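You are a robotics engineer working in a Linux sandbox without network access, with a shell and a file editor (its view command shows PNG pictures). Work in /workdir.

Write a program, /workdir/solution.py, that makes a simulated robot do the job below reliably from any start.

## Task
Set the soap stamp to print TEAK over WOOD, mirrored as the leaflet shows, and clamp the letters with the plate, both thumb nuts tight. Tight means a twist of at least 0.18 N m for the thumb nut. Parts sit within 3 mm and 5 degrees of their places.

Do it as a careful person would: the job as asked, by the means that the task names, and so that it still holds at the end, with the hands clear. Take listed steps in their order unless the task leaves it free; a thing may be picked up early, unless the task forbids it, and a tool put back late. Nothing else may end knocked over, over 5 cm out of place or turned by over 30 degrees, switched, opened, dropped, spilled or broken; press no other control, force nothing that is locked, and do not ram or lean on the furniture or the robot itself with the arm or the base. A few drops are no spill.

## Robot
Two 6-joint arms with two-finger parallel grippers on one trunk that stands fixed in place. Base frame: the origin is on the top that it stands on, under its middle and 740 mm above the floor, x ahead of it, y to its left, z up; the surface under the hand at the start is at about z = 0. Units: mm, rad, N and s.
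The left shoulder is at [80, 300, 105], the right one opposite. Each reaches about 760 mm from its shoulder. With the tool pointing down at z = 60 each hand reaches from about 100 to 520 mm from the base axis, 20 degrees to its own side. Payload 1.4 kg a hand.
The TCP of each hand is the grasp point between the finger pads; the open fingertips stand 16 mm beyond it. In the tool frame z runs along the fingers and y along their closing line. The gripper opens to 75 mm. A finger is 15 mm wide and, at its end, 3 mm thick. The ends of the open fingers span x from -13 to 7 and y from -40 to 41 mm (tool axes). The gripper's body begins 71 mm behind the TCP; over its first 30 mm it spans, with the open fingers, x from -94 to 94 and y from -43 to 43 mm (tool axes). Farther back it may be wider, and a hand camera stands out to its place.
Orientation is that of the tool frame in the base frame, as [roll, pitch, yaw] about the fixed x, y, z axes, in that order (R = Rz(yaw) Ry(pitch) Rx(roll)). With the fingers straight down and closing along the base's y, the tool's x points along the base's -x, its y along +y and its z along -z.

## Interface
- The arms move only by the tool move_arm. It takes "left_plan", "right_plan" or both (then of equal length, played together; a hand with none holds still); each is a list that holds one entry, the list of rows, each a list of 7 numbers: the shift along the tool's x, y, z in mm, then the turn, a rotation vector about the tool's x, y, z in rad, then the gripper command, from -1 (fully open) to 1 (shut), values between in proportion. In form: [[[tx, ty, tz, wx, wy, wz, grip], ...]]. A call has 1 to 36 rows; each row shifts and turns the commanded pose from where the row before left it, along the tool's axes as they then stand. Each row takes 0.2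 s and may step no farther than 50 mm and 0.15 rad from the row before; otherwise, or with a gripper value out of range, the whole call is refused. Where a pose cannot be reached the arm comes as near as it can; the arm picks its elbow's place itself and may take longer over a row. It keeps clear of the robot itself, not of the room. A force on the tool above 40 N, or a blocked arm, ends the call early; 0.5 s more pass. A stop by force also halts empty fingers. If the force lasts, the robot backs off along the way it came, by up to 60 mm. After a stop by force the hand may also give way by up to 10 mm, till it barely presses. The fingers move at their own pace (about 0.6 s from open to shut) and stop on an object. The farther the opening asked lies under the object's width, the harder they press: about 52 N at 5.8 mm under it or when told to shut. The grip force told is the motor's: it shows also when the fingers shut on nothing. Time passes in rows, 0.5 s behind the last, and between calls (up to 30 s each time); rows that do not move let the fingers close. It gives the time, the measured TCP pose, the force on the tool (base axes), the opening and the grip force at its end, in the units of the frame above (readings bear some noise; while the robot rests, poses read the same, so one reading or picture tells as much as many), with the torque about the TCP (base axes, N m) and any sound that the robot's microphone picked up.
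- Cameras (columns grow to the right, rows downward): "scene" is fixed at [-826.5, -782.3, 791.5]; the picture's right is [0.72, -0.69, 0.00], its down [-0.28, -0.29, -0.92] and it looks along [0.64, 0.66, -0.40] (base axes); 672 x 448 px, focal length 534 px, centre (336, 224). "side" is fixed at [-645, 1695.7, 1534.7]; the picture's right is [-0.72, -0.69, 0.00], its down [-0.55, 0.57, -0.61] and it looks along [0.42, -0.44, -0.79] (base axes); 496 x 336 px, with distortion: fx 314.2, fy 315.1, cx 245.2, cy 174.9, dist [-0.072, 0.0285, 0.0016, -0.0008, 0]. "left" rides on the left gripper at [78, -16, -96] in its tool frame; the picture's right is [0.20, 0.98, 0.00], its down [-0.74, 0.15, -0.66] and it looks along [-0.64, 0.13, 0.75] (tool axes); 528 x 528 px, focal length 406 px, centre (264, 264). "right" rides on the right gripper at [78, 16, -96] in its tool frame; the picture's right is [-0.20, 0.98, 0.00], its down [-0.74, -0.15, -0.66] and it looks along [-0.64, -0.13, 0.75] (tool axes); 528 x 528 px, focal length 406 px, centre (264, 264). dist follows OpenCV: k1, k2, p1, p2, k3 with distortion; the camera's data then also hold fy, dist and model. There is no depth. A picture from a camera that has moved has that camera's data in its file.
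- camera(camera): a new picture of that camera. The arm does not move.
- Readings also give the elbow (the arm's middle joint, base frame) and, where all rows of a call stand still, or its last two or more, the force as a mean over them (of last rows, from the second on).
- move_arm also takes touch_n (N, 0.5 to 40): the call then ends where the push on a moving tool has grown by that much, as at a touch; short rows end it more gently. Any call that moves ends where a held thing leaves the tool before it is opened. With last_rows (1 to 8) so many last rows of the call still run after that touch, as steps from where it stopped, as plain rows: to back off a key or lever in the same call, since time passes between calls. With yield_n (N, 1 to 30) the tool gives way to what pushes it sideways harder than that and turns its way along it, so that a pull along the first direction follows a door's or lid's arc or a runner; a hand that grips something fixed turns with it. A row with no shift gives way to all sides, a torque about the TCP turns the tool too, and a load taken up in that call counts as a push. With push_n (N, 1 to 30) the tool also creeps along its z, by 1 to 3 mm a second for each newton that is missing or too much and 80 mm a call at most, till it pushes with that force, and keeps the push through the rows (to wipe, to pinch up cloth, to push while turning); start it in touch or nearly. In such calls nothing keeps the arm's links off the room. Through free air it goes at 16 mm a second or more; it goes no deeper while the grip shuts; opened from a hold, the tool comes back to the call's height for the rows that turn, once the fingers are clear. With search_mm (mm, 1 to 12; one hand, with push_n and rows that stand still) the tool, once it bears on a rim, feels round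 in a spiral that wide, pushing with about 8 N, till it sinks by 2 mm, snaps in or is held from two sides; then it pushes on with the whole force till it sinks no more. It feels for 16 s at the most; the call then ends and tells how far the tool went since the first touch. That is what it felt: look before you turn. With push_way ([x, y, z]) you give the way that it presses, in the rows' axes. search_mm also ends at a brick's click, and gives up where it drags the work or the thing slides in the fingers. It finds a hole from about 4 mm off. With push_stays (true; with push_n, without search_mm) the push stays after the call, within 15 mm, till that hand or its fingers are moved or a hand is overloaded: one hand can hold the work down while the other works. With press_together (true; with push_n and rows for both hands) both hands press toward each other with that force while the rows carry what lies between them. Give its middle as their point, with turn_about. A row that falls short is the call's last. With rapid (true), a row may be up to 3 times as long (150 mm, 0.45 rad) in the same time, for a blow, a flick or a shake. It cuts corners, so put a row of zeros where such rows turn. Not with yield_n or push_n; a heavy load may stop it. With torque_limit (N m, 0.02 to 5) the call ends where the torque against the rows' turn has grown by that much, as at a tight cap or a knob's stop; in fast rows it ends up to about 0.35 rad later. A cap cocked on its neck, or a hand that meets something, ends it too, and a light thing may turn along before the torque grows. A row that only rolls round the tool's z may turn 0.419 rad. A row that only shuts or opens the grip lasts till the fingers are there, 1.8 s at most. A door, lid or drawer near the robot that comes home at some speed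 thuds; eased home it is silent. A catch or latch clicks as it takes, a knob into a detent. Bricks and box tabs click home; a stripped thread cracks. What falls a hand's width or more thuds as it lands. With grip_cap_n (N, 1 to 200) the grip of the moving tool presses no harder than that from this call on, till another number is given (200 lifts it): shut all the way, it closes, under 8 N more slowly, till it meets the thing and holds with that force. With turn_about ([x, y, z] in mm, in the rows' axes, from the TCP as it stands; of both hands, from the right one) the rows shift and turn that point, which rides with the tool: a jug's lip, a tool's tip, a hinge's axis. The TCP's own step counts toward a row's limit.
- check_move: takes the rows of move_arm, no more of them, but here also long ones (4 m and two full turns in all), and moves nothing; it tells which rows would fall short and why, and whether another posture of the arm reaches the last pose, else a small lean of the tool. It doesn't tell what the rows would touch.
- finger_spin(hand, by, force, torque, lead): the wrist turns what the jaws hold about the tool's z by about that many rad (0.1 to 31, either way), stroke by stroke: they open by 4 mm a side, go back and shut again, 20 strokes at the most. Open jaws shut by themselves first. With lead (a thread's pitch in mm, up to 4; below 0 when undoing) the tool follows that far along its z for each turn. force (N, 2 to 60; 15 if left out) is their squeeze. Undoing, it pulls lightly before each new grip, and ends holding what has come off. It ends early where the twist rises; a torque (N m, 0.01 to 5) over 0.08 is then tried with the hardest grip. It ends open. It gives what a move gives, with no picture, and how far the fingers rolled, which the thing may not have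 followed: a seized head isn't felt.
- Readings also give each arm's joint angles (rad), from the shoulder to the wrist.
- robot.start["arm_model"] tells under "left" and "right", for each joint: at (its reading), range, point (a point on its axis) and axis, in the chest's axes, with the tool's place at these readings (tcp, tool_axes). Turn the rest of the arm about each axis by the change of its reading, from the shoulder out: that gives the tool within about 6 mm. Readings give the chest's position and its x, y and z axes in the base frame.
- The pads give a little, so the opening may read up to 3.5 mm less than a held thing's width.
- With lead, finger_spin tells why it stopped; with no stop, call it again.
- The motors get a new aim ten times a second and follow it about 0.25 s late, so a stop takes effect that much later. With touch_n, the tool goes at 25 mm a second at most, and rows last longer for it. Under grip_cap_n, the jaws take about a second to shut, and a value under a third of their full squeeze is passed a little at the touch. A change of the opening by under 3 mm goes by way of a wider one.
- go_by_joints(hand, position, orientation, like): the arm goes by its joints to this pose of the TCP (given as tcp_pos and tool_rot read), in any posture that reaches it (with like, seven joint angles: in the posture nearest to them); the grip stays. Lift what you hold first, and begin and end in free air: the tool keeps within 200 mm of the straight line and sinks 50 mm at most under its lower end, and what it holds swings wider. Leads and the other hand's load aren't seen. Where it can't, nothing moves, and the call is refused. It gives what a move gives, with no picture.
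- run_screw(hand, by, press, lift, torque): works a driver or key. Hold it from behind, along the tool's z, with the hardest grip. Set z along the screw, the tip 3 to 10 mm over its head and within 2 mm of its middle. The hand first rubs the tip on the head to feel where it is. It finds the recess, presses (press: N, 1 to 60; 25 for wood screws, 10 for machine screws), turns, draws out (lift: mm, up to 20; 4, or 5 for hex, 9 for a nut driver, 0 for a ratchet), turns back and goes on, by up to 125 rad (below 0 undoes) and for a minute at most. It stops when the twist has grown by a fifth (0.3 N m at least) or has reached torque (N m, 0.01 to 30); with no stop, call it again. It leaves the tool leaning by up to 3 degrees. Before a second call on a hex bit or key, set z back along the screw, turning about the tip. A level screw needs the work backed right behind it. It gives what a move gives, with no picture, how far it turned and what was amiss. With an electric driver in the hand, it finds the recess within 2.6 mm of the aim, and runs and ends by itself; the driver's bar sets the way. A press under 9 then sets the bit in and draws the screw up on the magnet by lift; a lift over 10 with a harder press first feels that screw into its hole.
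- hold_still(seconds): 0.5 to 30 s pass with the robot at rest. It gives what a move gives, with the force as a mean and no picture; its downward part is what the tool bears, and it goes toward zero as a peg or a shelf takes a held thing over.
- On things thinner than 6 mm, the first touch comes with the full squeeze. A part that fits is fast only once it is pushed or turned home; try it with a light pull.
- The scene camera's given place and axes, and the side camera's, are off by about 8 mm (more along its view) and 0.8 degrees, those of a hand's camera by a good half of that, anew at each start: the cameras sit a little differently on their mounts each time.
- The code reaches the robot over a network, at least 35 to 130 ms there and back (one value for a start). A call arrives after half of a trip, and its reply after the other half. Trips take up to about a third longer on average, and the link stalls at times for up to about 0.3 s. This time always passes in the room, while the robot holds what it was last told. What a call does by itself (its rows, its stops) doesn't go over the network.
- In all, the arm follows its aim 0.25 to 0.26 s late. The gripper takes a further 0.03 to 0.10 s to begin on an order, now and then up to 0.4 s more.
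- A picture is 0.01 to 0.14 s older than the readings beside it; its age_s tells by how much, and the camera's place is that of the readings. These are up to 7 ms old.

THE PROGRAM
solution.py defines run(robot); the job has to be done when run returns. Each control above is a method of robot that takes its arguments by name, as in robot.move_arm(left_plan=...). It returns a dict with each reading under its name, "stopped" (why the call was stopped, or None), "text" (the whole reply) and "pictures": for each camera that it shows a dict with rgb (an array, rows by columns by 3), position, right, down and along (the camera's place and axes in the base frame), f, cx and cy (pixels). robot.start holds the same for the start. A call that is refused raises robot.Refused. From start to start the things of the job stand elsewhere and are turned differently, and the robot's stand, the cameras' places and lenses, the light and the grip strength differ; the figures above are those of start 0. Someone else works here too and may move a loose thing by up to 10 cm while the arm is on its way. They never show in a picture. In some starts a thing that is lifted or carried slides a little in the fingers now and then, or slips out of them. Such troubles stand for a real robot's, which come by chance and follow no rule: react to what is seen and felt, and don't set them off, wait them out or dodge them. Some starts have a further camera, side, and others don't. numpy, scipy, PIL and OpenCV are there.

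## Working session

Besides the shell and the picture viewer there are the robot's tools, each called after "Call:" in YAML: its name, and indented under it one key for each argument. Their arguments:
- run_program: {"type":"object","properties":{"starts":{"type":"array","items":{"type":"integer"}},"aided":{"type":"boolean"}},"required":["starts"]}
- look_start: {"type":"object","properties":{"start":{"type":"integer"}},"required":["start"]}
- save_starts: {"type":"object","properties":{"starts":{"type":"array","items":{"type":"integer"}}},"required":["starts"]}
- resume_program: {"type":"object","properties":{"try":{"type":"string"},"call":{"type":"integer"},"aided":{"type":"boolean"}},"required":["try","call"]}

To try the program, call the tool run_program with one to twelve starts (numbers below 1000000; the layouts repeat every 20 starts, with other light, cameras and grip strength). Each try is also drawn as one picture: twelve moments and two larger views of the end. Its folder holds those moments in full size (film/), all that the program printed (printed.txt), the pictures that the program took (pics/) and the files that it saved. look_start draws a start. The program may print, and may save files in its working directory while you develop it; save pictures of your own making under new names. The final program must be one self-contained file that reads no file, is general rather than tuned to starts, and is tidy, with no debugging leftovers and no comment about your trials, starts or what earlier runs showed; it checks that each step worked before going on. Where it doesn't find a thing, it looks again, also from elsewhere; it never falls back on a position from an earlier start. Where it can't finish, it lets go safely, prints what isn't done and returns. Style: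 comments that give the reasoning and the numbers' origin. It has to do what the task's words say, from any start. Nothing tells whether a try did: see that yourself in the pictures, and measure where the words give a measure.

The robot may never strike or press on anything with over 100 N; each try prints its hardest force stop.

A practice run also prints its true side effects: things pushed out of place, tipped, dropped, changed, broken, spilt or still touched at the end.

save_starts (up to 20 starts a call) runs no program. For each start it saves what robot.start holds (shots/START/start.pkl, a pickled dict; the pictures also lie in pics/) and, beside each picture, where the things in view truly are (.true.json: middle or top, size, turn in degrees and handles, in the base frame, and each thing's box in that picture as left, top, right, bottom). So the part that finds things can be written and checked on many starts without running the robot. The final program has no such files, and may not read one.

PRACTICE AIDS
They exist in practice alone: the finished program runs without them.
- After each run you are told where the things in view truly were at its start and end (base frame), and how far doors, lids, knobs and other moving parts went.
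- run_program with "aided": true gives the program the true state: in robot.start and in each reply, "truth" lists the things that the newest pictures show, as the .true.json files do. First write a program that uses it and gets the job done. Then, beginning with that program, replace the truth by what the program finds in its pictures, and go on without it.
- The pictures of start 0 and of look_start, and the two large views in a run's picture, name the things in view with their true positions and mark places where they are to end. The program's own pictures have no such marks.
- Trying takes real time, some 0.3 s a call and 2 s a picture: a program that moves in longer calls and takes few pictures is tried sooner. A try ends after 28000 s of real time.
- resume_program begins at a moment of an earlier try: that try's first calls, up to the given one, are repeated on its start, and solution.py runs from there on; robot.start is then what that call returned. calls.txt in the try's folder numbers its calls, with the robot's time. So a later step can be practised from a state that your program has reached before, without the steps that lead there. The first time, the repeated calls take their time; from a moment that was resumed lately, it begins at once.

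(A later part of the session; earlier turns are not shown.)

```bash
cd /workdir; cat src/e_finding.py src/f_bench.py
```

```text
# ----------------------------------------------------------------------------------------------
# Finding the parts in pictures
# ----------------------------------------------------------------------------------------------

# Halfway between the hue of each material and that of the nearest other one (wood, or the board).
HUE_LIMIT = {"blue": 0.09, "steel": -0.035, "brass": 0.09, "red": 0.2}

# The raised letters as they read on the blocks, that is mirrored: strokes 1.8 mm wide. N, I and L
# lie on the board as well and must not be mistaken for the others.
STROKES = {
    "T": [[(-5.5, 5.5), (5.5, 5.5)], [(0, 5.5), (0, -5.5)]],
    "E": [[(-5, 5.5), (4.3, 5.5), (4.3, -5.5), (-5, -5.5)], [(4.3, 0), (-3, 0)]],
    "A": [[(-5.3, -5.5), (0, 5.5), (5.3, -5.5)], [(-3, -1.4), (3, -1.4)]],
    "K": [[(4.2, 5.5), (4.2, -5.5)], [(-4.5, 5.5), (3.8, 0), (-4.5, -5.5)]],
    "W": [[(-5.7, 5.5), (-3, -5.5), (0, 2), (3, -5.5), (5.7, 5.5)]],
    "O": [[(-2.3, 5.4), (2.3, 5.4), (5.3, 2.3), (5.3, -2.3), (2.3, -5.4), (-2.3, -5.4), (-5.3, -2.3),
           (-5.3, 2.3), (-2.3, 5.4)]],
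    "D": [[(4.2, 5.5), (4.2, -5.5), (-1, -5.5), (-5.2, -2.3), (-5.2, 2.3), (-1, 5.5), (4.2, 5.5)]],
    "N": [[(-4.6, 5.5), (-4.6, -5.5), (4.6, 5.5), (4.6, -5.5)]],
    "I": [[(0, 5.5), (0, -5.5)]],
    "L": [[(3.7, 5.5), (3.7, -5.5), (-4.3, -5.5)]]}
LETTERS = "".join(STROKES)
# A letter counts as read where its votes lead by this much. One good view gives an O a lead of
# about 0.4 over a D, and the other letters over 1.
SURE = 0.4


def resting_turns(*families):
    return [[turn(yaw * DEG * Z) @ turn(np.array(tip) * DEG) for yaw in yaws] for tip, yaws in families]


# A block stands, lies on a flat side, or lies on its foot's flange with the head lower. A nut lies
# flat, leans on something, or stands on its rim.
RESTING = {
    BLOCK: resting_turns(((0, 0, 0), range(0, 180, 15)), ((0, 90, 0), range(0, 360, 15)),
                         ((96, 0, 0), range(0, 360, 15))),
    NUT: resting_turns(((0, 0, 0), [0]), *[((tip, 0, 0), range(0, 360, 30)) for tip in (20, 40, 60)],
                       ((90, 0, 0), range(0, 180, 20)))}


def evidence_of(shot, colour, view):
    """1 where a pixel has that colour, -1 where it hasn't, 0 where something covers it."""
    return np.float32(np.clip((shot.channel(colour) - HUE_LIMIT[colour]) / 0.03, -1, 1) * view)


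def search_flat(shots, shape, height, middle, extent):
    """Likely frames, best first, of the holder or the plate with its top face at that height."""
    cell = 3.0
    steps = np.arange(-extent - 120, extent + 120, cell)
    grid = np.stack([*np.meshgrid(middle[0] + steps, middle[1] + steps), np.full((len(steps),) * 2, height)], -1)
    total = np.zeros(grid.shape[:2], np.float32)
    for shot in shots:
        pixels = np.float32(shot.pixel_of(grid))
        near = np.linalg.norm(grid - shot.camera[:3, 3], axis=-1) < 520
        total += near * cv2.remap(evidence_of(shot, shape.colour, shot.open_view()), pixels[..., 0], pixels[..., 1],
                                  cv2.INTER_LINEAR)
    total = np.clip(total, -1, 1)
    kernel_grid = np.stack(np.meshgrid(*[np.arange(-40, 41) * cell] * 2), -1)
    half, top = shape.corners.max(0)[:2], shape.corners[:, 2].max()
    found = []
    for yaw in np.arange(0, 180, 4) * DEG:
        outside = (np.abs(kernel_grid @ turn(yaw * Z)[:2, :2]) - half).max(-1)
        kernel = np.float32(np.where(outside < 0, 1, -0.7 * (outside > 3) * (outside < 18)))
        _, score, _, (column, row) = cv2.minMaxLoc(cv2.matchTemplate(total, kernel, cv2.TM_CCORR))
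        found.append((score / (outside < 0).sum(), lying_flat(*grid[row + 40, column + 40] - top * Z, yaw)))
    return sorted(found, key=lambda entry: -entry[0])


def read_letter(shot, frame, view):
    """How well each letter, at each quarter turn, matches the block's top face (correlation)."""
    ray = unit(inverse(frame)[:3, 3] - BODY_TOP * Z)
    steps = np.arange(-32, 33) / 4
    face = np.stack([*np.meshgrid(steps, steps), np.full((len(steps),) * 2, BODY_TOP)], -1)
    pixels = np.float32(shot.project(frame, face))
    inner = slice(6, -6)
    scores = np.zeros((len(LETTERS), 4))
    if ray[2] < 0.3 or shot.look_up(view, pixels[inner, inner].reshape(-1, 2)).mean() < 0.97:
        return scores
    seen = cv2.remap(shot.rgb[..., :2].sum(2), pixels[..., 0], pixels[..., 1], cv2.INTER_LINEAR)
    seen = np.log(np.minimum(seen, np.float32(np.percentile(seen[inner, inner], 85))) + 20)     # without glints
    # A raised stroke hides a strip of the face behind it, and a far one is blurred.
    hidden = -ray[:2] / ray[2] * (LETTER_TOP - 0.3 - BODY_TOP)
    blur = 4 * frame[2, 3] / shot.focal * 0.9
    for (index, letter), quarter in itertools.product(enumerate(LETTERS), range(4)):
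        drawn = np.full(seen.shape, 255, np.uint8)
        for stroke, share in itertools.product(STROKES[letter], np.linspace(0, 1, 2 + int(norm(hidden)))):
            corners = np.array(stroke) @ turn(quarter * np.pi / 2 * Z)[:2, :2].T + share * hidden
            cv2.polylines(drawn, [np.int32((corners * 4 + 32) * 16)], False, 0, 6, shift=4)
        drawn = cv2.GaussianBlur(np.float32(drawn), (0, 0), blur)[inner, inner]
        scores[index, quarter] = cv2.matchTemplate(seen, drawn, cv2.TM_CCOEFF_NORMED).max()
    return np.clip(scores, 0, 0.95)


class Sighting:
    """A part as one picture shows it. Its frame is in the base frame."""

    def __init__(self, shot, shape, fit, view):
        self.shape, self.share, self.frame = shape, fit.share, shot.camera @ fit.frame
        self.middle = apply(self.frame, shape.middle)
        self.distance = norm(self.middle - shot.camera[:3, 3])
        self.in_view = shot.look_up(view, shot.project(fit.frame, shape.edges[:, :3])).mean()
        self.votes, self.merit = np.zeros((len(LETTERS), 4)), fit.share
        if shape is BLOCK:
            scores = read_letter(shot, fit.frame, view)
            # Log-likelihoods. Far, slanting and badly fitted faces are misread, so they count less.
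            steepness = unit(inverse(fit.frame)[:3, 3] - BODY_TOP * Z)[2]
            self.votes = -np.log(1 - scores ** 2) * (
                ramp(steepness, 0.35, 0.7) * ramp(self.distance, 420, 270) * ramp(fit.share, 0.35, 0.7))
            # A letter's top points along the foot.
            crosswise = scores[:, 1::2].max() > max(0.6, scores[:, ::2].max() + 0.08)
            self.merit += 0.25 * max(0, scores[:, ::2].max() - 0.5) - 0.3 * crosswise
        self.worth = self.merit * self.in_view ** 2 / self.distance


def sight(shot, shape, frame, view):
    """Fits a part that rests near this frame: its height and tilt are known better than its place."""
    tilt_spread = 0.15 if shape is NUT and frame[2, 2] < 0.99 else 0.03
    sightings = []
    # The flanges hardly show in a silhouette, so a standing block is tried both ways.
    for guess in [frame] + [spun(frame, np.pi / 2)] * int(shape is BLOCK and frame[2, 2] > 0.9):
        to_base = np.kron(np.eye(2), guess[:3, :3])
        trust = to_base.T @ weights(5, 5, 2.5, tilt_spread, tilt_spread, 0.15) @ to_base
        guess = shot.seen_from_here(guess)
        fit = fit_shape(shot, shape, guess, trust, 8 if guess[2, 3] > 200 else 14, view, restarts=2)
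        sightings.append(Sighting(shot, shape, fit, view))
    best = max(sightings, key=lambda sighting: sighting.merit)
    best.votes[:, ::2] += 3 * (best.share - min(s.share for s in sightings)) * ramp(best.distance, 420, 270)
    return best


def find_plate(shot, view, guess=None):
    """The plate, at the guess or wherever else the picture shows it; None if it doesn't."""
    def guesses():
        if guess is not None:
            yield guess
        middle = shot.point_at(shot.centre + (0, -100), RESTS_TOP)
        for score, frame in search_flat([shot], PLATE, RESTS_TOP, middle, 200)[:1]:
            if score > 0.2:
                yield frame

    for frame in guesses():
        fit = fit_shape(shot, PLATE, shot.seen_from_here(frame), weights(8, 8, 5, 0.06, 0.04, 0.06), 25, view, restarts=8)
        dbg("fit", "plate", shot, PLATE, fit, shot.seen_from_here(frame))  #DBG
        if fit.share > 0.6 and fit.matched > 40:
            return Sighting(shot, PLATE, fit, view)
    return None


def silhouette_matches(shot, shape, evidence, pixel, ground_at):
    """For each way of resting, the frame whose silhouette covers most of the colour near this pixel."""
    ground = ground_at(shot.point_at(pixel, BOARD_TOP + 12))
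    scale = min(1.0, 1.2 * apply(inverse(shot.camera), shot.point_at(pixel, ground + 12))[2] / shot.focal)
    to_patch = np.c_[scale * np.eye(2), 60 - scale * pixel]
    patch = cv2.warpAffine(evidence, to_patch, (120, 120))
    if shape is BLOCK:      # the dark letter is a part of it
        patch = cv2.morphologyEx(patch, cv2.MORPH_CLOSE, np.ones((5, 5), np.uint8))
    else:                   # only the dark bore tells which way a nut leans
        red = np.log(cv2.warpAffine(shot.rgb[..., 0], to_patch, (120, 120), borderValue=255) + 10)
        square = np.ones((11, 11), np.uint8)
        inside = cv2.erode(cv2.morphologyEx(patch, cv2.MORPH_CLOSE, square), square) > 0
        patch[inside & (cv2.morphologyEx(red, cv2.MORPH_BLACKHAT, square) > 0.4)] = -1
    results = []
    for family in RESTING[shape]:
        tried = []
        for rotation in family:
            height = ground - ((shape.corners - shape.middle) @ rotation[2]).min()
            frame = pose(shot.point_at(pixel, height) - rotation @ shape.middle, rotation)
            drawn = np.zeros((76, 76), np.float32)
            parts = [(solid, 1) for solid in shape.solids]
            if shape is NUT and apply(inverse(frame), shot.camera[:3, 3])[2] > 60:
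                parts.append((shape.edges[shape.edges[:, 12] == RIM, :3], -2))
            for solid, value in parts:
                corners = (shot.project(shot.seen_from_here(frame), solid) - pixel) * scale + 38
                cv2.fillConvexPoly(drawn, cv2.convexHull(np.int32(corners * 16)), value, shift=4)
            _, score, _, place = cv2.minMaxLoc(cv2.matchTemplate(patch, drawn, cv2.TM_CCORR))
            moved = shot.point_at(pixel + (np.array(place) - 22) / scale, height) - shot.point_at(pixel, height)
            tried.append((score, score / max(np.abs(drawn).sum(), 1), shifted(frame, moved)))
        results.append(max(tried, key=lambda entry: entry[0]))
    return sorted(results, key=lambda entry: -entry[0])


def find_parts(shot, shape, view, ground_at):
    """All blocks, or all nuts, that the picture shows within 420 mm."""
    evidence = evidence_of(shot, shape.colour, view)
    sightings = []
    for _ in range(14):
        depth = cv2.distanceTransform(np.uint8(cv2.GaussianBlur(evidence, (0, 0), 1) > 0.3), cv2.DIST_L2, 3)
        _, radius, _, pixel = cv2.minMaxLoc(depth)
        if radius < 3:
            break
        pixel = np.array(pixel, float)
        distance = norm(shot.point_at(pixel, BOARD_TOP + 12) - shot.camera[:3, 3])
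        done = cv2.circle(shot.blank(), tuple(pixel.astype(int)), int(radius + 3), 1, -1)
        if distance < 420 and radius * distance / shot.focal > 2.5:
            matches = silhouette_matches(shot, shape, evidence, pixel, ground_at)
            seen = [(score / matches[0][0], sight(shot, shape, frame, view)) for score, filled, frame in matches
                    if filled > 0.25 and score > 0.8 * matches[0][0]]
            seen = [(score + s.merit + 0.15 * (s.frame[2, 2] > 0.98), s) for score, s in seen if s.share > 0.35]
            if seen:
                sightings.append(max(seen, key=lambda entry: entry[0])[1])
                done |= shot.cover([(shot.seen_from_here(sightings[-1].frame), shape)], 5)
        evidence[done > 0] = np.minimum(evidence[done > 0], 0)
    return sightings
# ----------------------------------------------------------------------------------------------
# What is known to lie on the bench
# ----------------------------------------------------------------------------------------------

SEARCH_RANGE = 370.0        # mm from the camera, within which no part is overlooked


def hand_points(opening):
    """Points all over the hand (tool frame), each with the room that it needs in a fourth column.

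    The room grows away from the fingertips, since the hand's tilt is only known to 2 degrees or so.
    """
    points = []
    sections = FINGER_SECTIONS[::-1]
    for z in (16, 13, 9, 5, 0, -6, -13, -21, -32, -45, -58):
        far, near, thick = (np.interp(z, sections[:, 0], sections[:, i]) for i in (1, 2, 3))
        points += [(x, sign * (opening / 2 + outwards), z, (16 - z) / 30) for sign in (-1, 1)
                   for x in np.linspace(far, near, 4 if z > -10 else 5) for outwards in (0, thick)]
    points += [(x, y, -71, 4) for x in np.linspace(-94, 94, 13) for y in np.linspace(-43, 43, 6)]
    points += [(x, y, z, 6) for x in (-94, -47, 0, 47, 98) for y in (-43, 0, 43) for z in (-101, -135)]
    points += [(-WRIST_TO_TCP[0], 0, z, 45) for z in (-140, -180, -220)]
    return np.array(points)


class Thing:
    """A block, a nut or the plate."""

    def __init__(self, shape, frame):
        self.shape, self.frame, self.worth = shape, frame, 0.0
        self.votes = np.zeros((len(LETTERS), 4))        # for each letter at each quarter turn of the frame
        self.in_place = False       # put where it is to end
        self.looks = []             # poses of the tool from which it was looked at closely
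        self.bad_grips = []         # arms and poses of the tool with which it could not be taken

    @property
    def middle(self):
        return apply(self.frame, self.shape.middle)

    @property
    def upright(self):
        return self.frame[2, 2] > 0.97

    @property
    def letter(self):
        return LETTERS[self.votes.max(1).argmax()] if self.votes.any() else None

    @property
    def symmetric(self):
        return self.letter in ("O", "N", "I")

    @property
    def lead(self):
        """By how much its letter, this way round, leads all other readings."""
        rivals = self.votes.copy()
        rivals[self.votes.max(1).argmax(), ::2 if self.symmetric else 4] = 0
        return self.votes.max() - rivals.max()

    @property
    def known(self):
        return self.shape is not BLOCK or self.lead > SURE

    def absorb(self, sighting, newest_counts=False):
        """Takes over what a picture shows, where that is better than what was known."""
        count = {BLOCK: 4, NUT: 12, PLATE: 2}[self.shape]
        twins = [spun(sighting.frame, 2 * np.pi * i / count) for i in range(count)]
        steps = int(np.argmin([norm(difference(self.frame, twin)[3:]) for twin in twins]))
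        alike = norm(difference(self.frame, twins[steps])[3:]) < 0.5
        if newest_counts or sighting.worth > 0.9 * self.worth:
            self.frame, self.worth = twins[steps], sighting.worth
            self.votes *= alike
        elif not alike:
            return
        if self.shape is BLOCK:
            # Older votes fade, so that good views can overrule them.
            self.votes = self.votes * (1 - 0.1 * min(sighting.votes.max(), 2)) + np.roll(sighting.votes, -steps, 1)
            best = self.votes[self.votes.max(1).argmax()]
            quarter = int((best[:2] + best[2:] if self.symmetric else best).argmax())
            self.frame, self.votes = spun(self.frame, quarter * np.pi / 2), np.roll(self.votes, -quarter, 1)


class Bench:
    """The fixtures, placed by the holder's frame, and the loose things among them."""

    def __init__(self):
        self.holder, self.things = None, []
        self.fixtures = [(pose(30 * Z), (56, 56, 70)), (pose((-15, 0, 300)), (45, 35, 300))]       # the mast
        self.fixtures += [(pose(base * (1, 1, 0)), (50, 50, 90)) for base in BASE.values()]
        # The places to search: all within the arms' reach.
        self.cells = np.array([(x, y, 20.0) for x in range(80, 720, 30) for y in range(-540, 541, 30)
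                               if np.hypot(x - 60, abs(y) - 300) < 680])
        self.searched = np.zeros(len(self.cells), bool)
        self.last_loss = np.array([350.0, 0, 0])        # a search spreads from here

    def search_anew(self, around=None):
        room = self.obstacles(fixtures_only=True)
        self.searched = np.array([room(np.r_[cell + 20 * Z, 0][None]) < 8 for cell in self.cells])
        self.last_loss = self.last_loss if around is None else around
        for thing in self.things:
            thing.looks = thing.looks[-1:]

    def set_holder(self, frame):
        self.holder = frame
        self.leaflet = frame @ pose((0, LEAFLET_Y, -HOLDER_TOP), turn(-LEAFLET_LEAN * X))
        length, depth, height = HOLDER_SIZE
        slope = LEAFLET_HEIGHT / np.cos(LEAFLET_LEAN)
        self.fixtures[4:] = [
            (frame @ pose((0, BOARD_Y, -HOLDER_TOP)), (BOARD_SIZE[0] / 2, BOARD_SIZE[1] / 2, BOARD_TOP)),
            (frame @ pose(-height * Z), (length / 2, depth / 2, height)),
            (frame @ pose(-height * Z), (length / 2 + 12, 22, 7)), (frame @ pose(-height * Z), (52, depth / 2 + 12, 7)),
            (self.leaflet @ pose((0, 35, slope / 2)), (LEAFLET_WIDTH / 2 + 6, 40, slope / 2 + 6)),
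            (frame @ pose((0, LEAFLET_Y + 125, 0)), (LEAFLET_WIDTH / 2 + 6, 75, 110))]
        for side in (-1, 1):
            self.fixtures += [(frame @ pose(side * STUD_X * X), (3, 3, STUD_TOP)),
                              (frame @ pose((side * RESTS_X, RESTS_Y, -HOLDER_TOP)), (6, 46, RESTS_TOP))]

    def ground_at(self, point):
        """Height of what a thing would rest on there."""
        for plate in self.all(PLATE):
            if (np.abs(apply(inverse(plate.frame), point)[:2]) < PLATE.corners.max(0)[:2] - 4).all():
                return plate.frame[2, 3] + PLATE_SIZE[2]
        x, y, _ = apply(inverse(self.holder), point)
        if abs(x) < HOLDER_SIZE[0] / 2 - 4 and abs(y) < HOLDER_SIZE[1] / 2 - 4:
            return HOLDER_TOP
        return BOARD_TOP if self.inside_board(point) > 0 else 0.0

    def at_rest(self, thing, eye):
        """The thing's frame, brought down to the ground along the line of sight if it is near it."""
        frame = thing.frame
        if thing.upright:
            level = turn(np.cross(frame[:3, 2], Z)) @ frame[:3, :3]
            frame = pose(thing.middle - level @ thing.shape.middle, level)
        gap = apply(frame, thing.shape.corners)[:, 2].min() - self.ground_at(thing.middle)
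        ray = unit(thing.middle - eye)
        return shifted(frame, ray * gap / max(-ray[2], 0.5)) if abs(gap) < 4.5 else frame

    def inside_board(self, point):
        return (np.array(BOARD_SIZE) / 2 - np.abs(apply(inverse(self.holder), point)[:2] - (0, BOARD_Y))).min()

    def all(self, shape):
        return [thing for thing in self.things if thing.shape is shape]

    def loose(self, shape):
        return [thing for thing in self.all(shape) if not thing.in_place]

    def obstacles(self, ignoring=None, fixtures_only=False):
        """Returns a function that gives the least room left round points of four columns."""
        boxes = list(self.fixtures)
        for thing in self.things:
            if thing is not ignoring and not fixtures_only:
                solids = thing.shape.solids if thing.shape is BLOCK else [thing.shape.corners]
                boxes += [(thing.frame @ pose((s.max(0) + s.min(0)) / 2), np.ptp(s, axis=0) / 2 + 0.3) for s in solids]
        into = np.array([inverse(frame)[:3] for frame, _ in boxes])
        halves = np.array([half for _, half in boxes], float)

        def room(points):
            middle = points[:, :3].mean(0)
            extent = np.linalg.norm(points[:, :3] - middle, axis=1).max() + points[:, 3].max() + 30
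            near = (np.abs(into[..., :3] @ middle + into[..., 3]) - halves).max(1) < extent
            beyond = np.abs(into[near, :, :3] @ points[:, :3].T + into[near, :, 3:]) - halves[near, :, None]
            distance = np.linalg.norm(np.maximum(beyond, 0), axis=1) + np.minimum(beyond.max(1), 0)
            return (np.minimum(distance.min(0, initial=np.inf), points[:, 2]) - points[:, 3]).min()

        return room

    def behind_leaflet(self, eye, points):
        eye, points = apply(inverse(self.leaflet), eye), apply(inverse(self.leaflet), np.atleast_2d(points))
        crossing = eye + (points - eye) * eye[1] / np.minimum(eye[1] - points[:, 1:2], -1e-6)
        return (points[:, 1] > -5) & (np.abs(crossing[:, 0]) < LEAFLET_WIDTH / 2 + 15)

    def take_in(self, shot, view, target=None):
        """Brings the things up to date with a picture. Returns whether it shows the target."""
        eye, found = shot.camera[:3, 3], False
        if target in self.loose(PLATE):
            sighting = find_plate(shot, view, target.frame)
            found = sighting is not None
            if found:
                target.absorb(sighting, True)
        for shape in (BLOCK, NUT):
            unseen = self.loose(shape)
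            settled = [thing for thing in self.all(shape) if thing.in_place]
            if target in unseen:
                sighting = sight(shot, shape, self.at_rest(target, eye), view)
                found = sighting.share > 0.7 and sighting.in_view > 0.5
                if found:
                    target.absorb(sighting, True)
                    unseen.remove(target)
                    settled.append(target)
            rest = view & (shot.cover([(shot.seen_from_here(thing.frame), shape) for thing in settled], 13) == 0)
            for sighting in sorted(find_parts(shot, shape, rest, self.ground_at), key=lambda s: -s.worth):
                if (self.behind_leaflet(eye, sighting.middle)[0]
                        or any(norm(thing.middle - sighting.middle) < 15 for thing in settled)):
                    continue
                thing = min(unseen, key=lambda t: norm(t.middle - sighting.middle), default=None)
                # Errors of the camera's pose grow with the distance; so did those of the earlier sighting.
                if thing is None or norm(thing.middle - sighting.middle) > 14 + 0.04 * sighting.distance:
                    crowded = any(norm(t.middle - sighting.middle) < 16 for t in self.all(shape))
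                    if sighting.merit < 0.6 or sighting.in_view < 0.6 or crowded:
                        continue
                    thing = Thing(shape, sighting.frame)
                    self.things.append(thing)
                else:
                    unseen.remove(thing)
                trusted = thing is target and sighting.share > 0.5
                thing.absorb(sighting, trusted)
                found |= trusted
            self.forget_missing(shot, view, unseen)
        self.searched |= (shot.look_up(shot.well_inside(view), shot.pixel_of(self.cells))
                          & ~self.behind_leaflet(eye, self.cells)
                          & (np.linalg.norm(self.cells - eye, axis=1) < SEARCH_RANGE))
        return found

    def forget_missing(self, shot, view, things):
        """Drops things whose place is in plain view and shows nothing of their colour."""
        for thing in things:
            frame = shot.seen_from_here(thing.frame)
            place = shot.paint(shot.blank(), frame, thing.shape.solids) > 0
            whole = shot.look_up(view, shot.project(frame, thing.shape.edges[:, :3])).mean() > 0.85
            if whole and place.any() and norm(frame[:3, 3]) < 340:
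                if (shot.channel(thing.shape.colour, shot.rgb[place]) > HUE_LIMIT[thing.shape.colour]).mean() < 0.08:
                    self.things.remove(thing)
                    if thing.known:
                        self.search_anew(thing.middle)

    def free_spots(self, ignoring):
        """Places seen to be empty, flat, and off the board's edge."""
        room = self.obstacles(ignoring)
        spots = [np.r_[cell[:2], self.ground_at(cell)] for cell in self.cells[self.cells[:, 0] < 480]
                 if abs(self.inside_board(cell)) > 24]
        ring = np.c_[np.vstack([(0, 0), polygon(0, 0, 16, 6), polygon(0, 0, 32, 14)]), np.full(21, 6), np.zeros(21)]
        return [spot for spot in spots if spot[2] <= BOARD_TOP and room(ring + np.r_[spot, 0]) > 2.5]
```

```bash
cd /workdir; cat src/g_arm.py src/h_plan.py
```

```text
# ----------------------------------------------------------------------------------------------
# An arm
# ----------------------------------------------------------------------------------------------

TRAVEL_HEIGHT = 72.0        # for the lowest point in the hand: the set letters reach up to 53 mm
PAD = np.array([-1.5, 0.0, 11.0])       # middle of the part of the pads that grips, in the tool's frame
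SAFE_MARGIN = 0.035         # rad from a joint's limit; the commanded pose is known to about 0.01


# Where an arm truly is differs from its readings by offsets of the six joints, a nudge of the tool
# and a nudge of the whole arm. Gravity bends the shoulder down and tips the trunk a little.
USUAL_ERRORS = np.r_[0, 0.015, 0, 0, 0, 0, 1.3, 0, -1.5, 0, 0, 0, 0, 0, 0, 0, -0.014, 0]
ERROR_SPREADS = np.r_[[0.025] * 6, [0.8] * 3, [0.003] * 3, 5, 3, 2, 0.005, 0.01, 0.015]


class Setback(Exception):
    """A step went wrong, but can be begun anew."""


class Arm:
    """Poses are true ones, as well as the calibration knows them, unless they are called readings."""

    def __init__(self, robot, side, bench):
        self.robot, self.side, self.bench = robot, side, bench
        self.errors = USUAL_ERRORS
        self.hand, self.white = inverse(MOUNT[side]), np.ones(3)
        self.order = -1.0                   # the gripper's command
        self.held, self.grip = None, None   # the thing in the hand, and the tool's pose in its frame
        self.first_grip = None              # that pose as the fingers closed
        self.take_readings(robot.start)
        self.aim = self.reading             # the reading that the present command should give
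        self.astray = False                 # whether the last move ended far from its aim
        self.open_shot = None               # any picture with the fingers open

    def take_readings(self, reply):
        position, angles = reply[self.side + "_tcp_pos"], reply[self.side + "_tool_rot"]
        self.reading = pose(position, Rotation.from_euler("xyz", angles).as_matrix())
        self.width = reply[self.side + "_width"]
        self.force, self.torque = np.array(reply[self.side + "_ft_force"]), np.array(reply[self.side + "_torque"])

    def tool_at(self, joints, errors=None):
        errors = self.errors if errors is None else errors
        return nudged(nudged(np.eye(4), errors[12:]) @ forward(self.side, joints + errors[:6]), errors[6:12])

    def joints_for(self, tools):
        of_tool, of_arm = (inverse(nudged(np.eye(4), nudge)) for nudge in (self.errors[6:12], self.errors[12:]))
        return backward(self.side, of_arm @ tools @ of_tool) - self.errors[:6]

    @property
    def joints(self):
        return backward(self.side, self.reading)

    @property
    def tool(self):
        return self.tool_at(self.joints)

    @property
    def load(self):
        """The frame of the thing in the hand."""
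        return self.tool @ inverse(self.grip)

    @property
    def dropped(self):
        return self.held is not None and self.width < 6

    def closed_on(self, width):
        """The pads give: the opening may read up to 3.5 mm less than the width."""
        return -4.5 < self.width - width < 2

    @property
    def slid(self):
        """Whether the thing has moved so far in the fingers that it has to be taken anew."""
        return (norm(apply(self.grip, PAD) - apply(self.first_grip, PAD)) > 5.5
                or norm(difference(self.grip, self.first_grip)[3:]) > 14 * DEG)

    def margin(self, tools):
        joints = self.joints_for(tools)
        return np.minimum(joints - LOWEST, HIGHEST - joints).min(-1)

    def keeps_off_robot(self, tools):
        """Whether the forearm stays clear of the mast, and the hand of the other arm."""
        other = BASE[self.side][:2] * (1, -1)
        wrists = tools[..., :3, 3] - tools[..., :3, :3] @ WRIST_TO_TCP
        room = np.minimum(*(np.linalg.norm(place[..., :2] - other, axis=-1) for place in (wrists, tools[..., :3, 3])))
        return (room > 220) & (self.joints_for(tools)[..., 0] < 80 * DEG)

    def outline(self, opening=None):
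        """The points of the hand and of what it holds, in the tool's frame."""
        points = hand_points(self.width if opening is None else opening)
        if self.held is None:
            return points
        load = apply(inverse(self.grip), np.vstack([self.held.shape.corners, self.held.shape.edges[::5, :3]]))
        return np.vstack([points, np.c_[load, np.zeros(len(load))]])

    # Pictures

    def shoot(self):
        shot = Shot(self.robot.camera(camera=self.side)["pictures"][self.side], self.side, self.width, self.white)
        self.reading = shot.reading @ inverse(MOUNT[self.side])
        self.place_camera(shot)
        return shot

    def place_camera(self, shot):
        shot.hand = self.hand
        shot.joints = backward(self.side, shot.reading @ inverse(MOUNT[self.side]))
        shot.camera = self.tool_at(shot.joints) @ inverse(self.hand)

    # Moves

    def send(self, rows, pressing=False, **options):
        """Plays rows, 36 to a call. Returns the last reply; its "stopped" tells of an early end."""
        for start in range(0, len(rows), 36):
            part = [[float(value) for value in row] for row in rows[start:start + 36]]
            try:
                reply = self.robot.move_arm(**{self.side + "_plan": [part]}, **options)
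            except self.robot.Refused as refusal:
                raise Setback(refusal) from refusal
            self.take_readings(reply)
            way = [self.aim]
            for row in part:
                way += [nudged(way[-1], np.array(row[:6]) * share) for share in np.linspace(0, 1, 9)[1:]]
            if reply["stopped"]:    # the command stays on the rows' line, as far as the tool got
                self.aim = min(way, key=lambda there: norm(difference(there, self.reading) * (1, 1, 1, 300, 300, 300)))
                break
            self.aim = way[-1]
        # The soft joints come to rest about 1 mm off at random, and more with a load. So the aim
        # is drawn only part of the way to where they rest, unless the arm has found its own way.
        lag = difference(self.aim, self.reading)
        dbg("lag", self, lag, reply)  #DBG
        self.astray = norm(lag[:3]) > 14 or norm(lag[3:]) > 0.07
        self.aim = nudged(self.aim, lag * (1 if self.astray else 0 if pressing else 0.4))
        return reply

    def rows_through(self, readings, pace):
        """Rows from the commanded pose through these poses, slower at both ends. Pace is in mm a row."""
        poses = [self.aim, *readings]
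        steps = [difference(a, b) for a, b in zip(poses, poses[1:])]
        lengths = np.r_[0, np.cumsum([max(norm(s[:3]), 300 * norm(s[3:]), 1e-6) for s in steps])]
        marks = [0.0]
        while marks[-1] < lengths[-1]:
            marks.append(marks[-1] + min(pace, 6 + 0.7 * marks[-1], 4 + 0.45 * (lengths[-1] - marks[-1])))
        rows, here = [], self.aim
        for mark in np.array(marks[1:]) * lengths[-1] / marks[-1]:
            i = min(np.searchsorted(lengths, mark, side="right"), len(steps)) - 1
            there = nudged(poses[i], steps[i] * (mark - lengths[i]) / (lengths[i + 1] - lengths[i]))
            rows.append([*difference(here, there), self.order])
            here = there
        return rows

    def glide(self, *tools, pace=12.0, **options):
        """A short move in straight lines. Returns whether it ended at a limit of the torque."""
        if self.margin(np.array(tools)).min() < 0:
            raise Setback("that pose is out of reach")
        rows = self.rows_through([forward(self.side, self.joints_for(tool)) for tool in tools], pace)
        stopped = self.send(rows + [[0] * 6 + [self.order]], **options)["stopped"]
        if stopped and ("torque_limit" not in options or self.dropped):
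            raise Setback(stopped)
        return bool(stopped)

    def lift(self, height):
        points = np.zeros((1, 4))
        way = self.raised(self.joints, points, self.tool[2, 3] + height)
        self.send(self.rows_through([forward(self.side, joints) for joints in way[1:]], 12) + [[0] * 6 + [self.order]])
        if self.dropped:
            raise Setback("it has slipped out of the fingers")

    def relax(self):
        """Takes the command back to where the tool is, so that it presses on nothing."""
        self.glide(self.tool, pace=4, pressing=True)

    def order_opening(self, opening):
        """The fingers go to that opening during the next move."""
        self.order = float(np.clip(1 - opening / (FULL_OPENING / 2), -1, 1))

    def set_opening(self, opening):
        self.order_opening(opening)
        self.send([[0] * 6 + [self.order]], pressing=True)

    def raised(self, joints, points, height=TRAVEL_HEIGHT):
        """Joint angles step by step up to that height: straight up, or else from the shoulder."""
        way = [joints]
        while len(way) < 40:
            tool = self.tool_at(way[-1])
            lacking = height - (apply(tool, points[:, :3])[:, 2] - points[:, 3]).min()
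            if lacking < 1:
                break
            higher = shifted(tool, min(lacking, 8) * Z)
            way.append(self.joints_for(higher) if self.margin(higher) > SAFE_MARGIN else way[-1] - (0, 0.015, 0, 0, 0, 0))
        return way

    def route(self, goal, opening=None):
        """Joint angles up, over and down to the goal that keep off all known things, or None."""
        points, room = self.outline(opening), self.bench.obstacles(self.held)
        # Within a few millimetres sideways there is no need to go up first.
        height = TRAVEL_HEIGHT if norm((goal - self.tool)[:2, 3]) > 45 or norm(difference(self.tool, goal)[3:]) > 0.3 else 0
        up, down = self.raised(self.joints, points, height), self.raised(self.joints_for(goal), points, height)[::-1]

        def room_at(joints):
            return room(np.c_[apply(self.tool_at(joints), points[:, :3]), points[:, 3]])

        def drawn_in(joints, radius):
            middle = backward(self.side, pose(BASE[self.side] + (radius, 0, 50), DOWN))
            return np.r_[joints[0], middle[1:5], joints[5]]

        if any(room_at(joints) < min(1.0, room_at(end) - 1) for way, end in ((up, up[0]), (down, down[-1])) for joints in way):
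            return None
        needed = min(10, room_at(up[-1]) - 1, room_at(down[0]) - 1)
        detours = [[]] + [[drawn_in(joints, radius) for joints in ends] for radius in (300, 230, 150)
                          for ends in ([down[0]], [up[-1]], [up[-1], down[0]])]
        for detour in detours:
            corners, over = [up[-1], *detour, down[0]], []
            for a, b in zip(corners, corners[1:]):
                over += [self.raised(joints, points, height)[-1]
                         for joints in np.linspace(a, b, 2 + int(np.abs(b - a).max() / 0.05))[1:]]
            if all(room_at(joints) > needed for joints in over):
                return up[1:] + over + down[1:]
        return None

    def travel(self, goal, opening=None):
        way = self.route(goal, opening) if self.margin(goal) > 0 else None
        if way is None:
            raise Setback("there is no free way")
        rows = self.rows_through([forward(self.side, joints) for joints in way], 42.0 if self.held is None else 30.0)
        reply = self.send(rows + [[0] * 6 + [self.order]] * 2)
        if reply["stopped"] or self.astray:
            raise Setback(reply["stopped"] or "the arm does not get there")

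    def facing(self, azimuth, radius, height):
        """Fingers down at a place round the arm's base; the azimuth counts towards the other arm."""
        swing = turn(HANDED[self.side] * azimuth * DEG * Z)
        return pose(BASE[self.side] * (1, 1, 0) + swing @ (radius, 0, height), swing @ DOWN)

    def park(self):
        """Out of the other arm's way, and clear of the work."""
        goal = self.facing(-40, 170, 160)
        if norm(self.tool[:3, 3] - goal[:3, 3]) > 40:
            self.travel(goal)
# ----------------------------------------------------------------------------------------------
# Choosing grips, places to change the grip, and points of view
# ----------------------------------------------------------------------------------------------

STRAIGHT = 18.0                         # mm that the hand comes straight along its fingers


class Grips:
    """The ways to hold a shape: poses of the tool in its frame, and how much each is disliked."""

    def __init__(self, yaws, pitches, asides, height, width, corners):
        self.width, self.opening = width, width + 13
        choices = np.array(list(itertools.product(yaws, pitches, asides)), float)
        self.pitch = choices[:, 1] * DEG
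        self.dislike = np.abs(choices[:, 1]) / 40 + np.abs(choices[:, 2]) / 10
        self.corners = corners
        self.poses = np.array([pose(turn(yaw * DEG * Z) @ (aside, 0, height), turn(yaw * DEG * Z) @ turn(pitch * DEG * Y) @ DOWN)
                               @ pose(-PAD) for yaw, pitch, aside in choices])
        self.setting_down = np.array([self.leaning(grip) for grip in self.poses])

    def leaning(self, grip):
        """The tool's pose, over a spot, that sets the part upright on it.

        Tilted by over 40 degrees the hand's body would meet the ground. So the part may be let go
        on an edge of its sole, leaning by up to 16 degrees; it would topple only at 25.
        """
        axis = np.cross(grip[:3, 2], -Z)
        lean = turn(unit(axis) * np.clip(np.arccos(np.clip(-grip[2, 2], -1, 1)) - 38 * DEG, 0, 16 * DEG))
        return pose(-(self.corners @ lean[2]).min() * Z, lean) @ grip


# The tips go 12 mm down a block, and 9 mm down a nut's wheel, across two of its flats.
GRIPS = {BLOCK: Grips(range(0, 360, 90), [0] + [sign * pitch for sign in (-1, 1) for pitch in (8, 16, 24, 34, 44, 50, 56, 70, 84, 96, 110)],
                      (0, -3, 3, -5.5, 5.5), BODY_TOP - 7, BODY, BLOCK.corners),
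         NUT: Grips(range(15, 360, 30), [0] + [sign * pitch for sign in (-1, 1) for pitch in (8, 16, 28, 40, 52)],
                    (PAD[0] * -1,), NUT_HEIGHT - 4, NUT_WIDTH, NUT.corners),
         PLATE: Grips((0, 180), (0, -8, 8, -16, 16), (0, -8, 8), PLATE_SIZE[2] / 2, PLATE_SIZE[1], PLATE.corners)}


def strain(arm, tools, ways):
    """Cost of coming near the joints' limits at these poses, or on the way in; infinite beyond them.

    Each of the ways makes the poses on the way from the poses at its end.
    """
    margin = np.min([arm.margin(tools)] + [arm.margin(way(tools)) for way in ways], axis=0)
    return np.where((margin > SAFE_MARGIN) & arm.keeps_off_robot(tools), 8 * np.maximum(0.2 - margin, 0), np.inf)


def drawn_back(tools):
    return tools @ pose(-STRAIGHT * Z)


def moved_by(offset):
    return lambda tools: pose(offset) @ tools


def crowding(room, points, tool, ways, needed=1.2):
    """Cost of the hand's coming near other things at this pose or on the way in."""
    least = np.inf
    for there in [tool] + [way(tool) for way in ways]:
        least = min(least, room(np.c_[apply(there, points[:, :3]), points[:, 3]]))
        if least < needed:
            return np.inf
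    return 0.4 * max(0, 5 - least)


class Goal:
    """Where a part is to end: frames that are as good as one another, and the way in to them."""

    def __init__(self, frames, ways, opening, steepest, camera_side=np.zeros(3)):
        self.frames, self.ways, self.opening, self.steepest = frames, ways, opening, steepest
        self.camera_side = camera_side      # where the hand's camera should stand, seen from the part

    def costs(self, arm, room, grips):
        """For each of these grips, the cost of the best frame and which one that is."""
        points = hand_points(self.opening)
        tools = np.array(self.frames)[:, None] @ grips
        costs = strain(arm, tools, self.ways) + np.where(-grips[:, 2, 2] > np.cos(self.steepest), 0, np.inf)
        costs += 0.7 * (norm(self.camera_side) - tools[..., :3, 0] @ self.camera_side)
        best = costs.argmin(0)
        costs = costs.min(0)
        for i in np.flatnonzero(np.isfinite(costs)):
            costs[i] += crowding(room, points, tools[best[i], i], self.ways)
        return costs, best


class Planner:
    """Plans one carry of a thing: to its goal, or to a spot from which that is nearer."""

    CHANGE = 3.0        # the cost of setting a thing down and taking it anew

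    def __init__(self, arms, bench, thing, goal):
        self.arms, self.bench, self.thing, self.goal = arms, bench, thing, goal
        self.grips, self.room = GRIPS[thing.shape], bench.obstacles(thing)
        self.points = hand_points(self.grips.opening)
        self.finals = {arm: goal.costs(arm, self.room, self.grips.poses)[0] + self.grips.dislike for arm in arms}

    def pick_costs(self, arm, frame):
        tools = frame @ self.grips.poses
        costs = strain(arm, tools, [drawn_back]) + 0.5 * (1 + tools[:, 2, 2]) + np.where(tools[:, 2, 2] < -0.5, 0, np.inf)
        for i in np.flatnonzero(np.isfinite(costs)):
            costs[i] += crowding(self.room, self.points, tools[i], [drawn_back])
        for side, bad in self.thing.bad_grips:
            alike = np.einsum("nij,ij->n", tools[:, :3, :3], bad[:3, :3]) > 2.9
            costs += 2.5 * alike * (side == arm.side and norm(bad[:3, 3] - frame[:3, 3]) < 50)
        return costs

    def choose_grip(self):
        """Returns the arm, its grip and whether that reaches the goal; None where no hand can take the thing."""
        picks = {arm: self.pick_costs(arm, self.thing.frame) for arm in self.arms}
        cost, arm, index = min(((picks[arm][i] + self.finals[arm][i], arm, i) for arm in self.arms
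                                for i in [np.argmin(picks[arm] + self.finals[arm])]), key=lambda entry: entry[0])
        direct = True
        if cost > self.CHANGE:
            choices = [(arm, i, picks[arm][i] + self.grips.dislike[i]) for arm in self.arms
                       for i in self.varied(picks[arm] + self.grips.dislike)]
            relay = self.choose_spot([(arm, self.grips.poses[i], cost) for arm, i, cost in choices])
            if relay is not None and relay[0] + self.CHANGE < cost:
                cost, (arm, index, _), direct = relay[0], choices[relay[1]], False
        return (arm, self.grips.poses[index], direct) if np.isfinite(cost) else None

    def varied(self, costs):
        """The grip of least cost for each turn of the tool."""
        groups = costs.reshape(-1, len(costs) // len(np.unique(self.grips.poses[:, :3, :3].round(3), axis=0)))
        return [row * groups.shape[1] + groups[row].argmin() for row in np.argsort(groups.min(1))[:40]
                if np.isfinite(groups[row].min())]

    def choose_spot(self, holds):
        """For holds of (arm, grip, cost so far): the best total cost, which hold, and the tool's pose."""
        spots = np.array([pose(spot, turn(yaw * DEG * Z)) for spot in self.bench.free_spots(self.thing)
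                          for yaw in range(0, 360, 15 if self.thing.shape is BLOCK else 20)])
        onward = [(arm, i) for arm in self.arms for i in self.varied(self.finals[arm])[:6]]
        if not onward or not holds:
            return None
        after = np.array([strain(arm, spots @ self.grips.poses[i], [drawn_back]) + self.finals[arm][i] for arm, i in onward])
        # Where the goal can't be reached from a spot, a spot near one from which it can is the next best.
        good = spots[np.isfinite(after.min(0)), :3, 3][::7]
        remote = np.linalg.norm(spots[:, None, :3, 3] - good, axis=-1).min(1, initial=900)
        rest = np.minimum(after.min(0), 3 * self.CHANGE + remote / 50)
        detour = np.linalg.norm(spots[:, :3, 3] - self.goal.frames[0][:3, 3], axis=1) / 400
        options = []
        for number, (arm, grip, cost) in enumerate(holds):
            ways = [(self.grips.leaning(grip), rest)] if grip[2, 2] < -0.5 else []
            if not self.thing.upright:      # it may also be laid down again as it lay, in a better place
                lying = pose(rotation=self.thing.frame[:3, :3])
                lying[2, 3] = -(self.thing.shape.corners @ lying[2, :3]).min()
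                ways.append((lying @ grip, None))
            for over_spot, still in ways:
                tools = spots @ over_spot
                if still is None:
                    still = 8 * self.CHANGE + remote / 50 + self.standing_up(arm, spots @ lying)
                total = cost + strain(arm, tools, [drawn_back, moved_by(15 * Z)]) + still + detour
                options += [(total[i], number, i, tools[i], still is rest) for i in np.argsort(total)[:60] if np.isfinite(total[i])]
        best = None
        for total, number, i, tool, upright in sorted(options, key=lambda option: option[0])[:400]:
            if best is not None and total > best[0]:
                break
            total += crowding(self.room, self.points, tool, [drawn_back, moved_by(15 * Z)])
            if upright and np.isfinite(total + after[:, i].min()):
                total += crowding(self.room, self.points, spots[i] @ self.grips.poses[onward[after[:, i].argmin()][1]], [drawn_back])
            if np.isfinite(total) and (best is None or total < best[0]):
                best = total, number, tool
        return best

    def standing_up(self, arm, frames):
        """Strain of the best slanting grip on a lying thing at each of these frames."""
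        slanting = [grip for grip in self.grips.poses[np.isclose(np.abs(self.grips.pitch), 50 * DEG)][::3]
                    if (frames[0] @ grip)[2, 2] < -0.68]
        return np.min([strain(arm, frames @ grip, [drawn_back]) for grip in slanting] or [0 * frames[:, 0, 0]], axis=0)


# Poses of the tool that have the origin in view, a little under the fingertips in the picture.
VIEWS = {side: np.array([
    pose(rotation=turn(yaw * DEG * Z) @ turn(-tilt * DEG * Y) @ turn(lean * DEG * X) @ DOWN)
    @ pose(-MOUNT[side][:3, 3] - distance * np.array([-np.sin(24 * DEG), 0, np.cos(24 * DEG)]))
    for yaw in range(0, 360, 15) for tilt in (-30, -15, 0, 15, 30, 45) for lean in (-20, 0, 20)
    for distance in (200, 235, 280, 340)]) for side in HANDED}


def choose_view(arms, bench, point, normal=Z, earlier=(), steepness=1.0, searching=False):
    """An arm and a pose for a look at a point: close, facing the normal, unlike the earlier poses.

    In a search it is rather the pose that shows most of what has not been searched.
    """
    options = []
    for arm in arms:
        tools = pose(point) @ VIEWS[arm.side]
        cameras = tools @ inverse(arm.hand)
        rays = cameras[:, :3, 3] - point
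        costs = (strain(arm, tools, []) + 4 * steepness * (1 - unit(rays) @ normal)
                 + 0.25 * np.abs(arm.joints_for(tools) - arm.joints).max(1)
                 + np.where(tools[:, 2, 3] > TRAVEL_HEIGHT + 18, 0, np.inf))
        costs += -3 * newly_seen(arm, bench, cameras) if searching else np.linalg.norm(rays, axis=1) / 100
        for other in earlier:
            costs += 3 * np.exp(2.5 * (np.einsum("nij,ij->n", tools[:, :3, :3], other[:3, :3]) - 3))
        options += [(costs[i], arm, tools[i]) for i in np.argsort(costs)[:150] if np.isfinite(costs[i])]
    room, points = bench.obstacles(), hand_points(FULL_OPENING)
    for _, arm, tool in sorted(options, key=lambda option: option[0]):
        if (room(np.c_[apply(tool, points[:, :3]), points[:, 3]]) > 18
                and not bench.behind_leaflet((tool @ inverse(arm.hand))[:3, 3], point)[0]):
            return arm, tool
    return None, None


def newly_seen(arm, bench, cameras):
    """For each pose of the camera, how many unsearched cells it shows, as a share of the most."""
    seen = np.einsum("nci,nij->ncj", bench.cells[~bench.searched] - cameras[:, None, :3, 3], cameras[:, :3, :3])
    shot = arm.open_shot
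    pixels = shot.project(np.eye(4), seen.reshape(-1, 3))
    shown = shot.look_up(shot.well_inside(shot.open_view()), pixels).reshape(seen.shape[:2])
    counts = (shown & (np.linalg.norm(seen, axis=2) < SEARCH_RANGE)).sum(1)
    return counts / max(counts.max(), 1)
```

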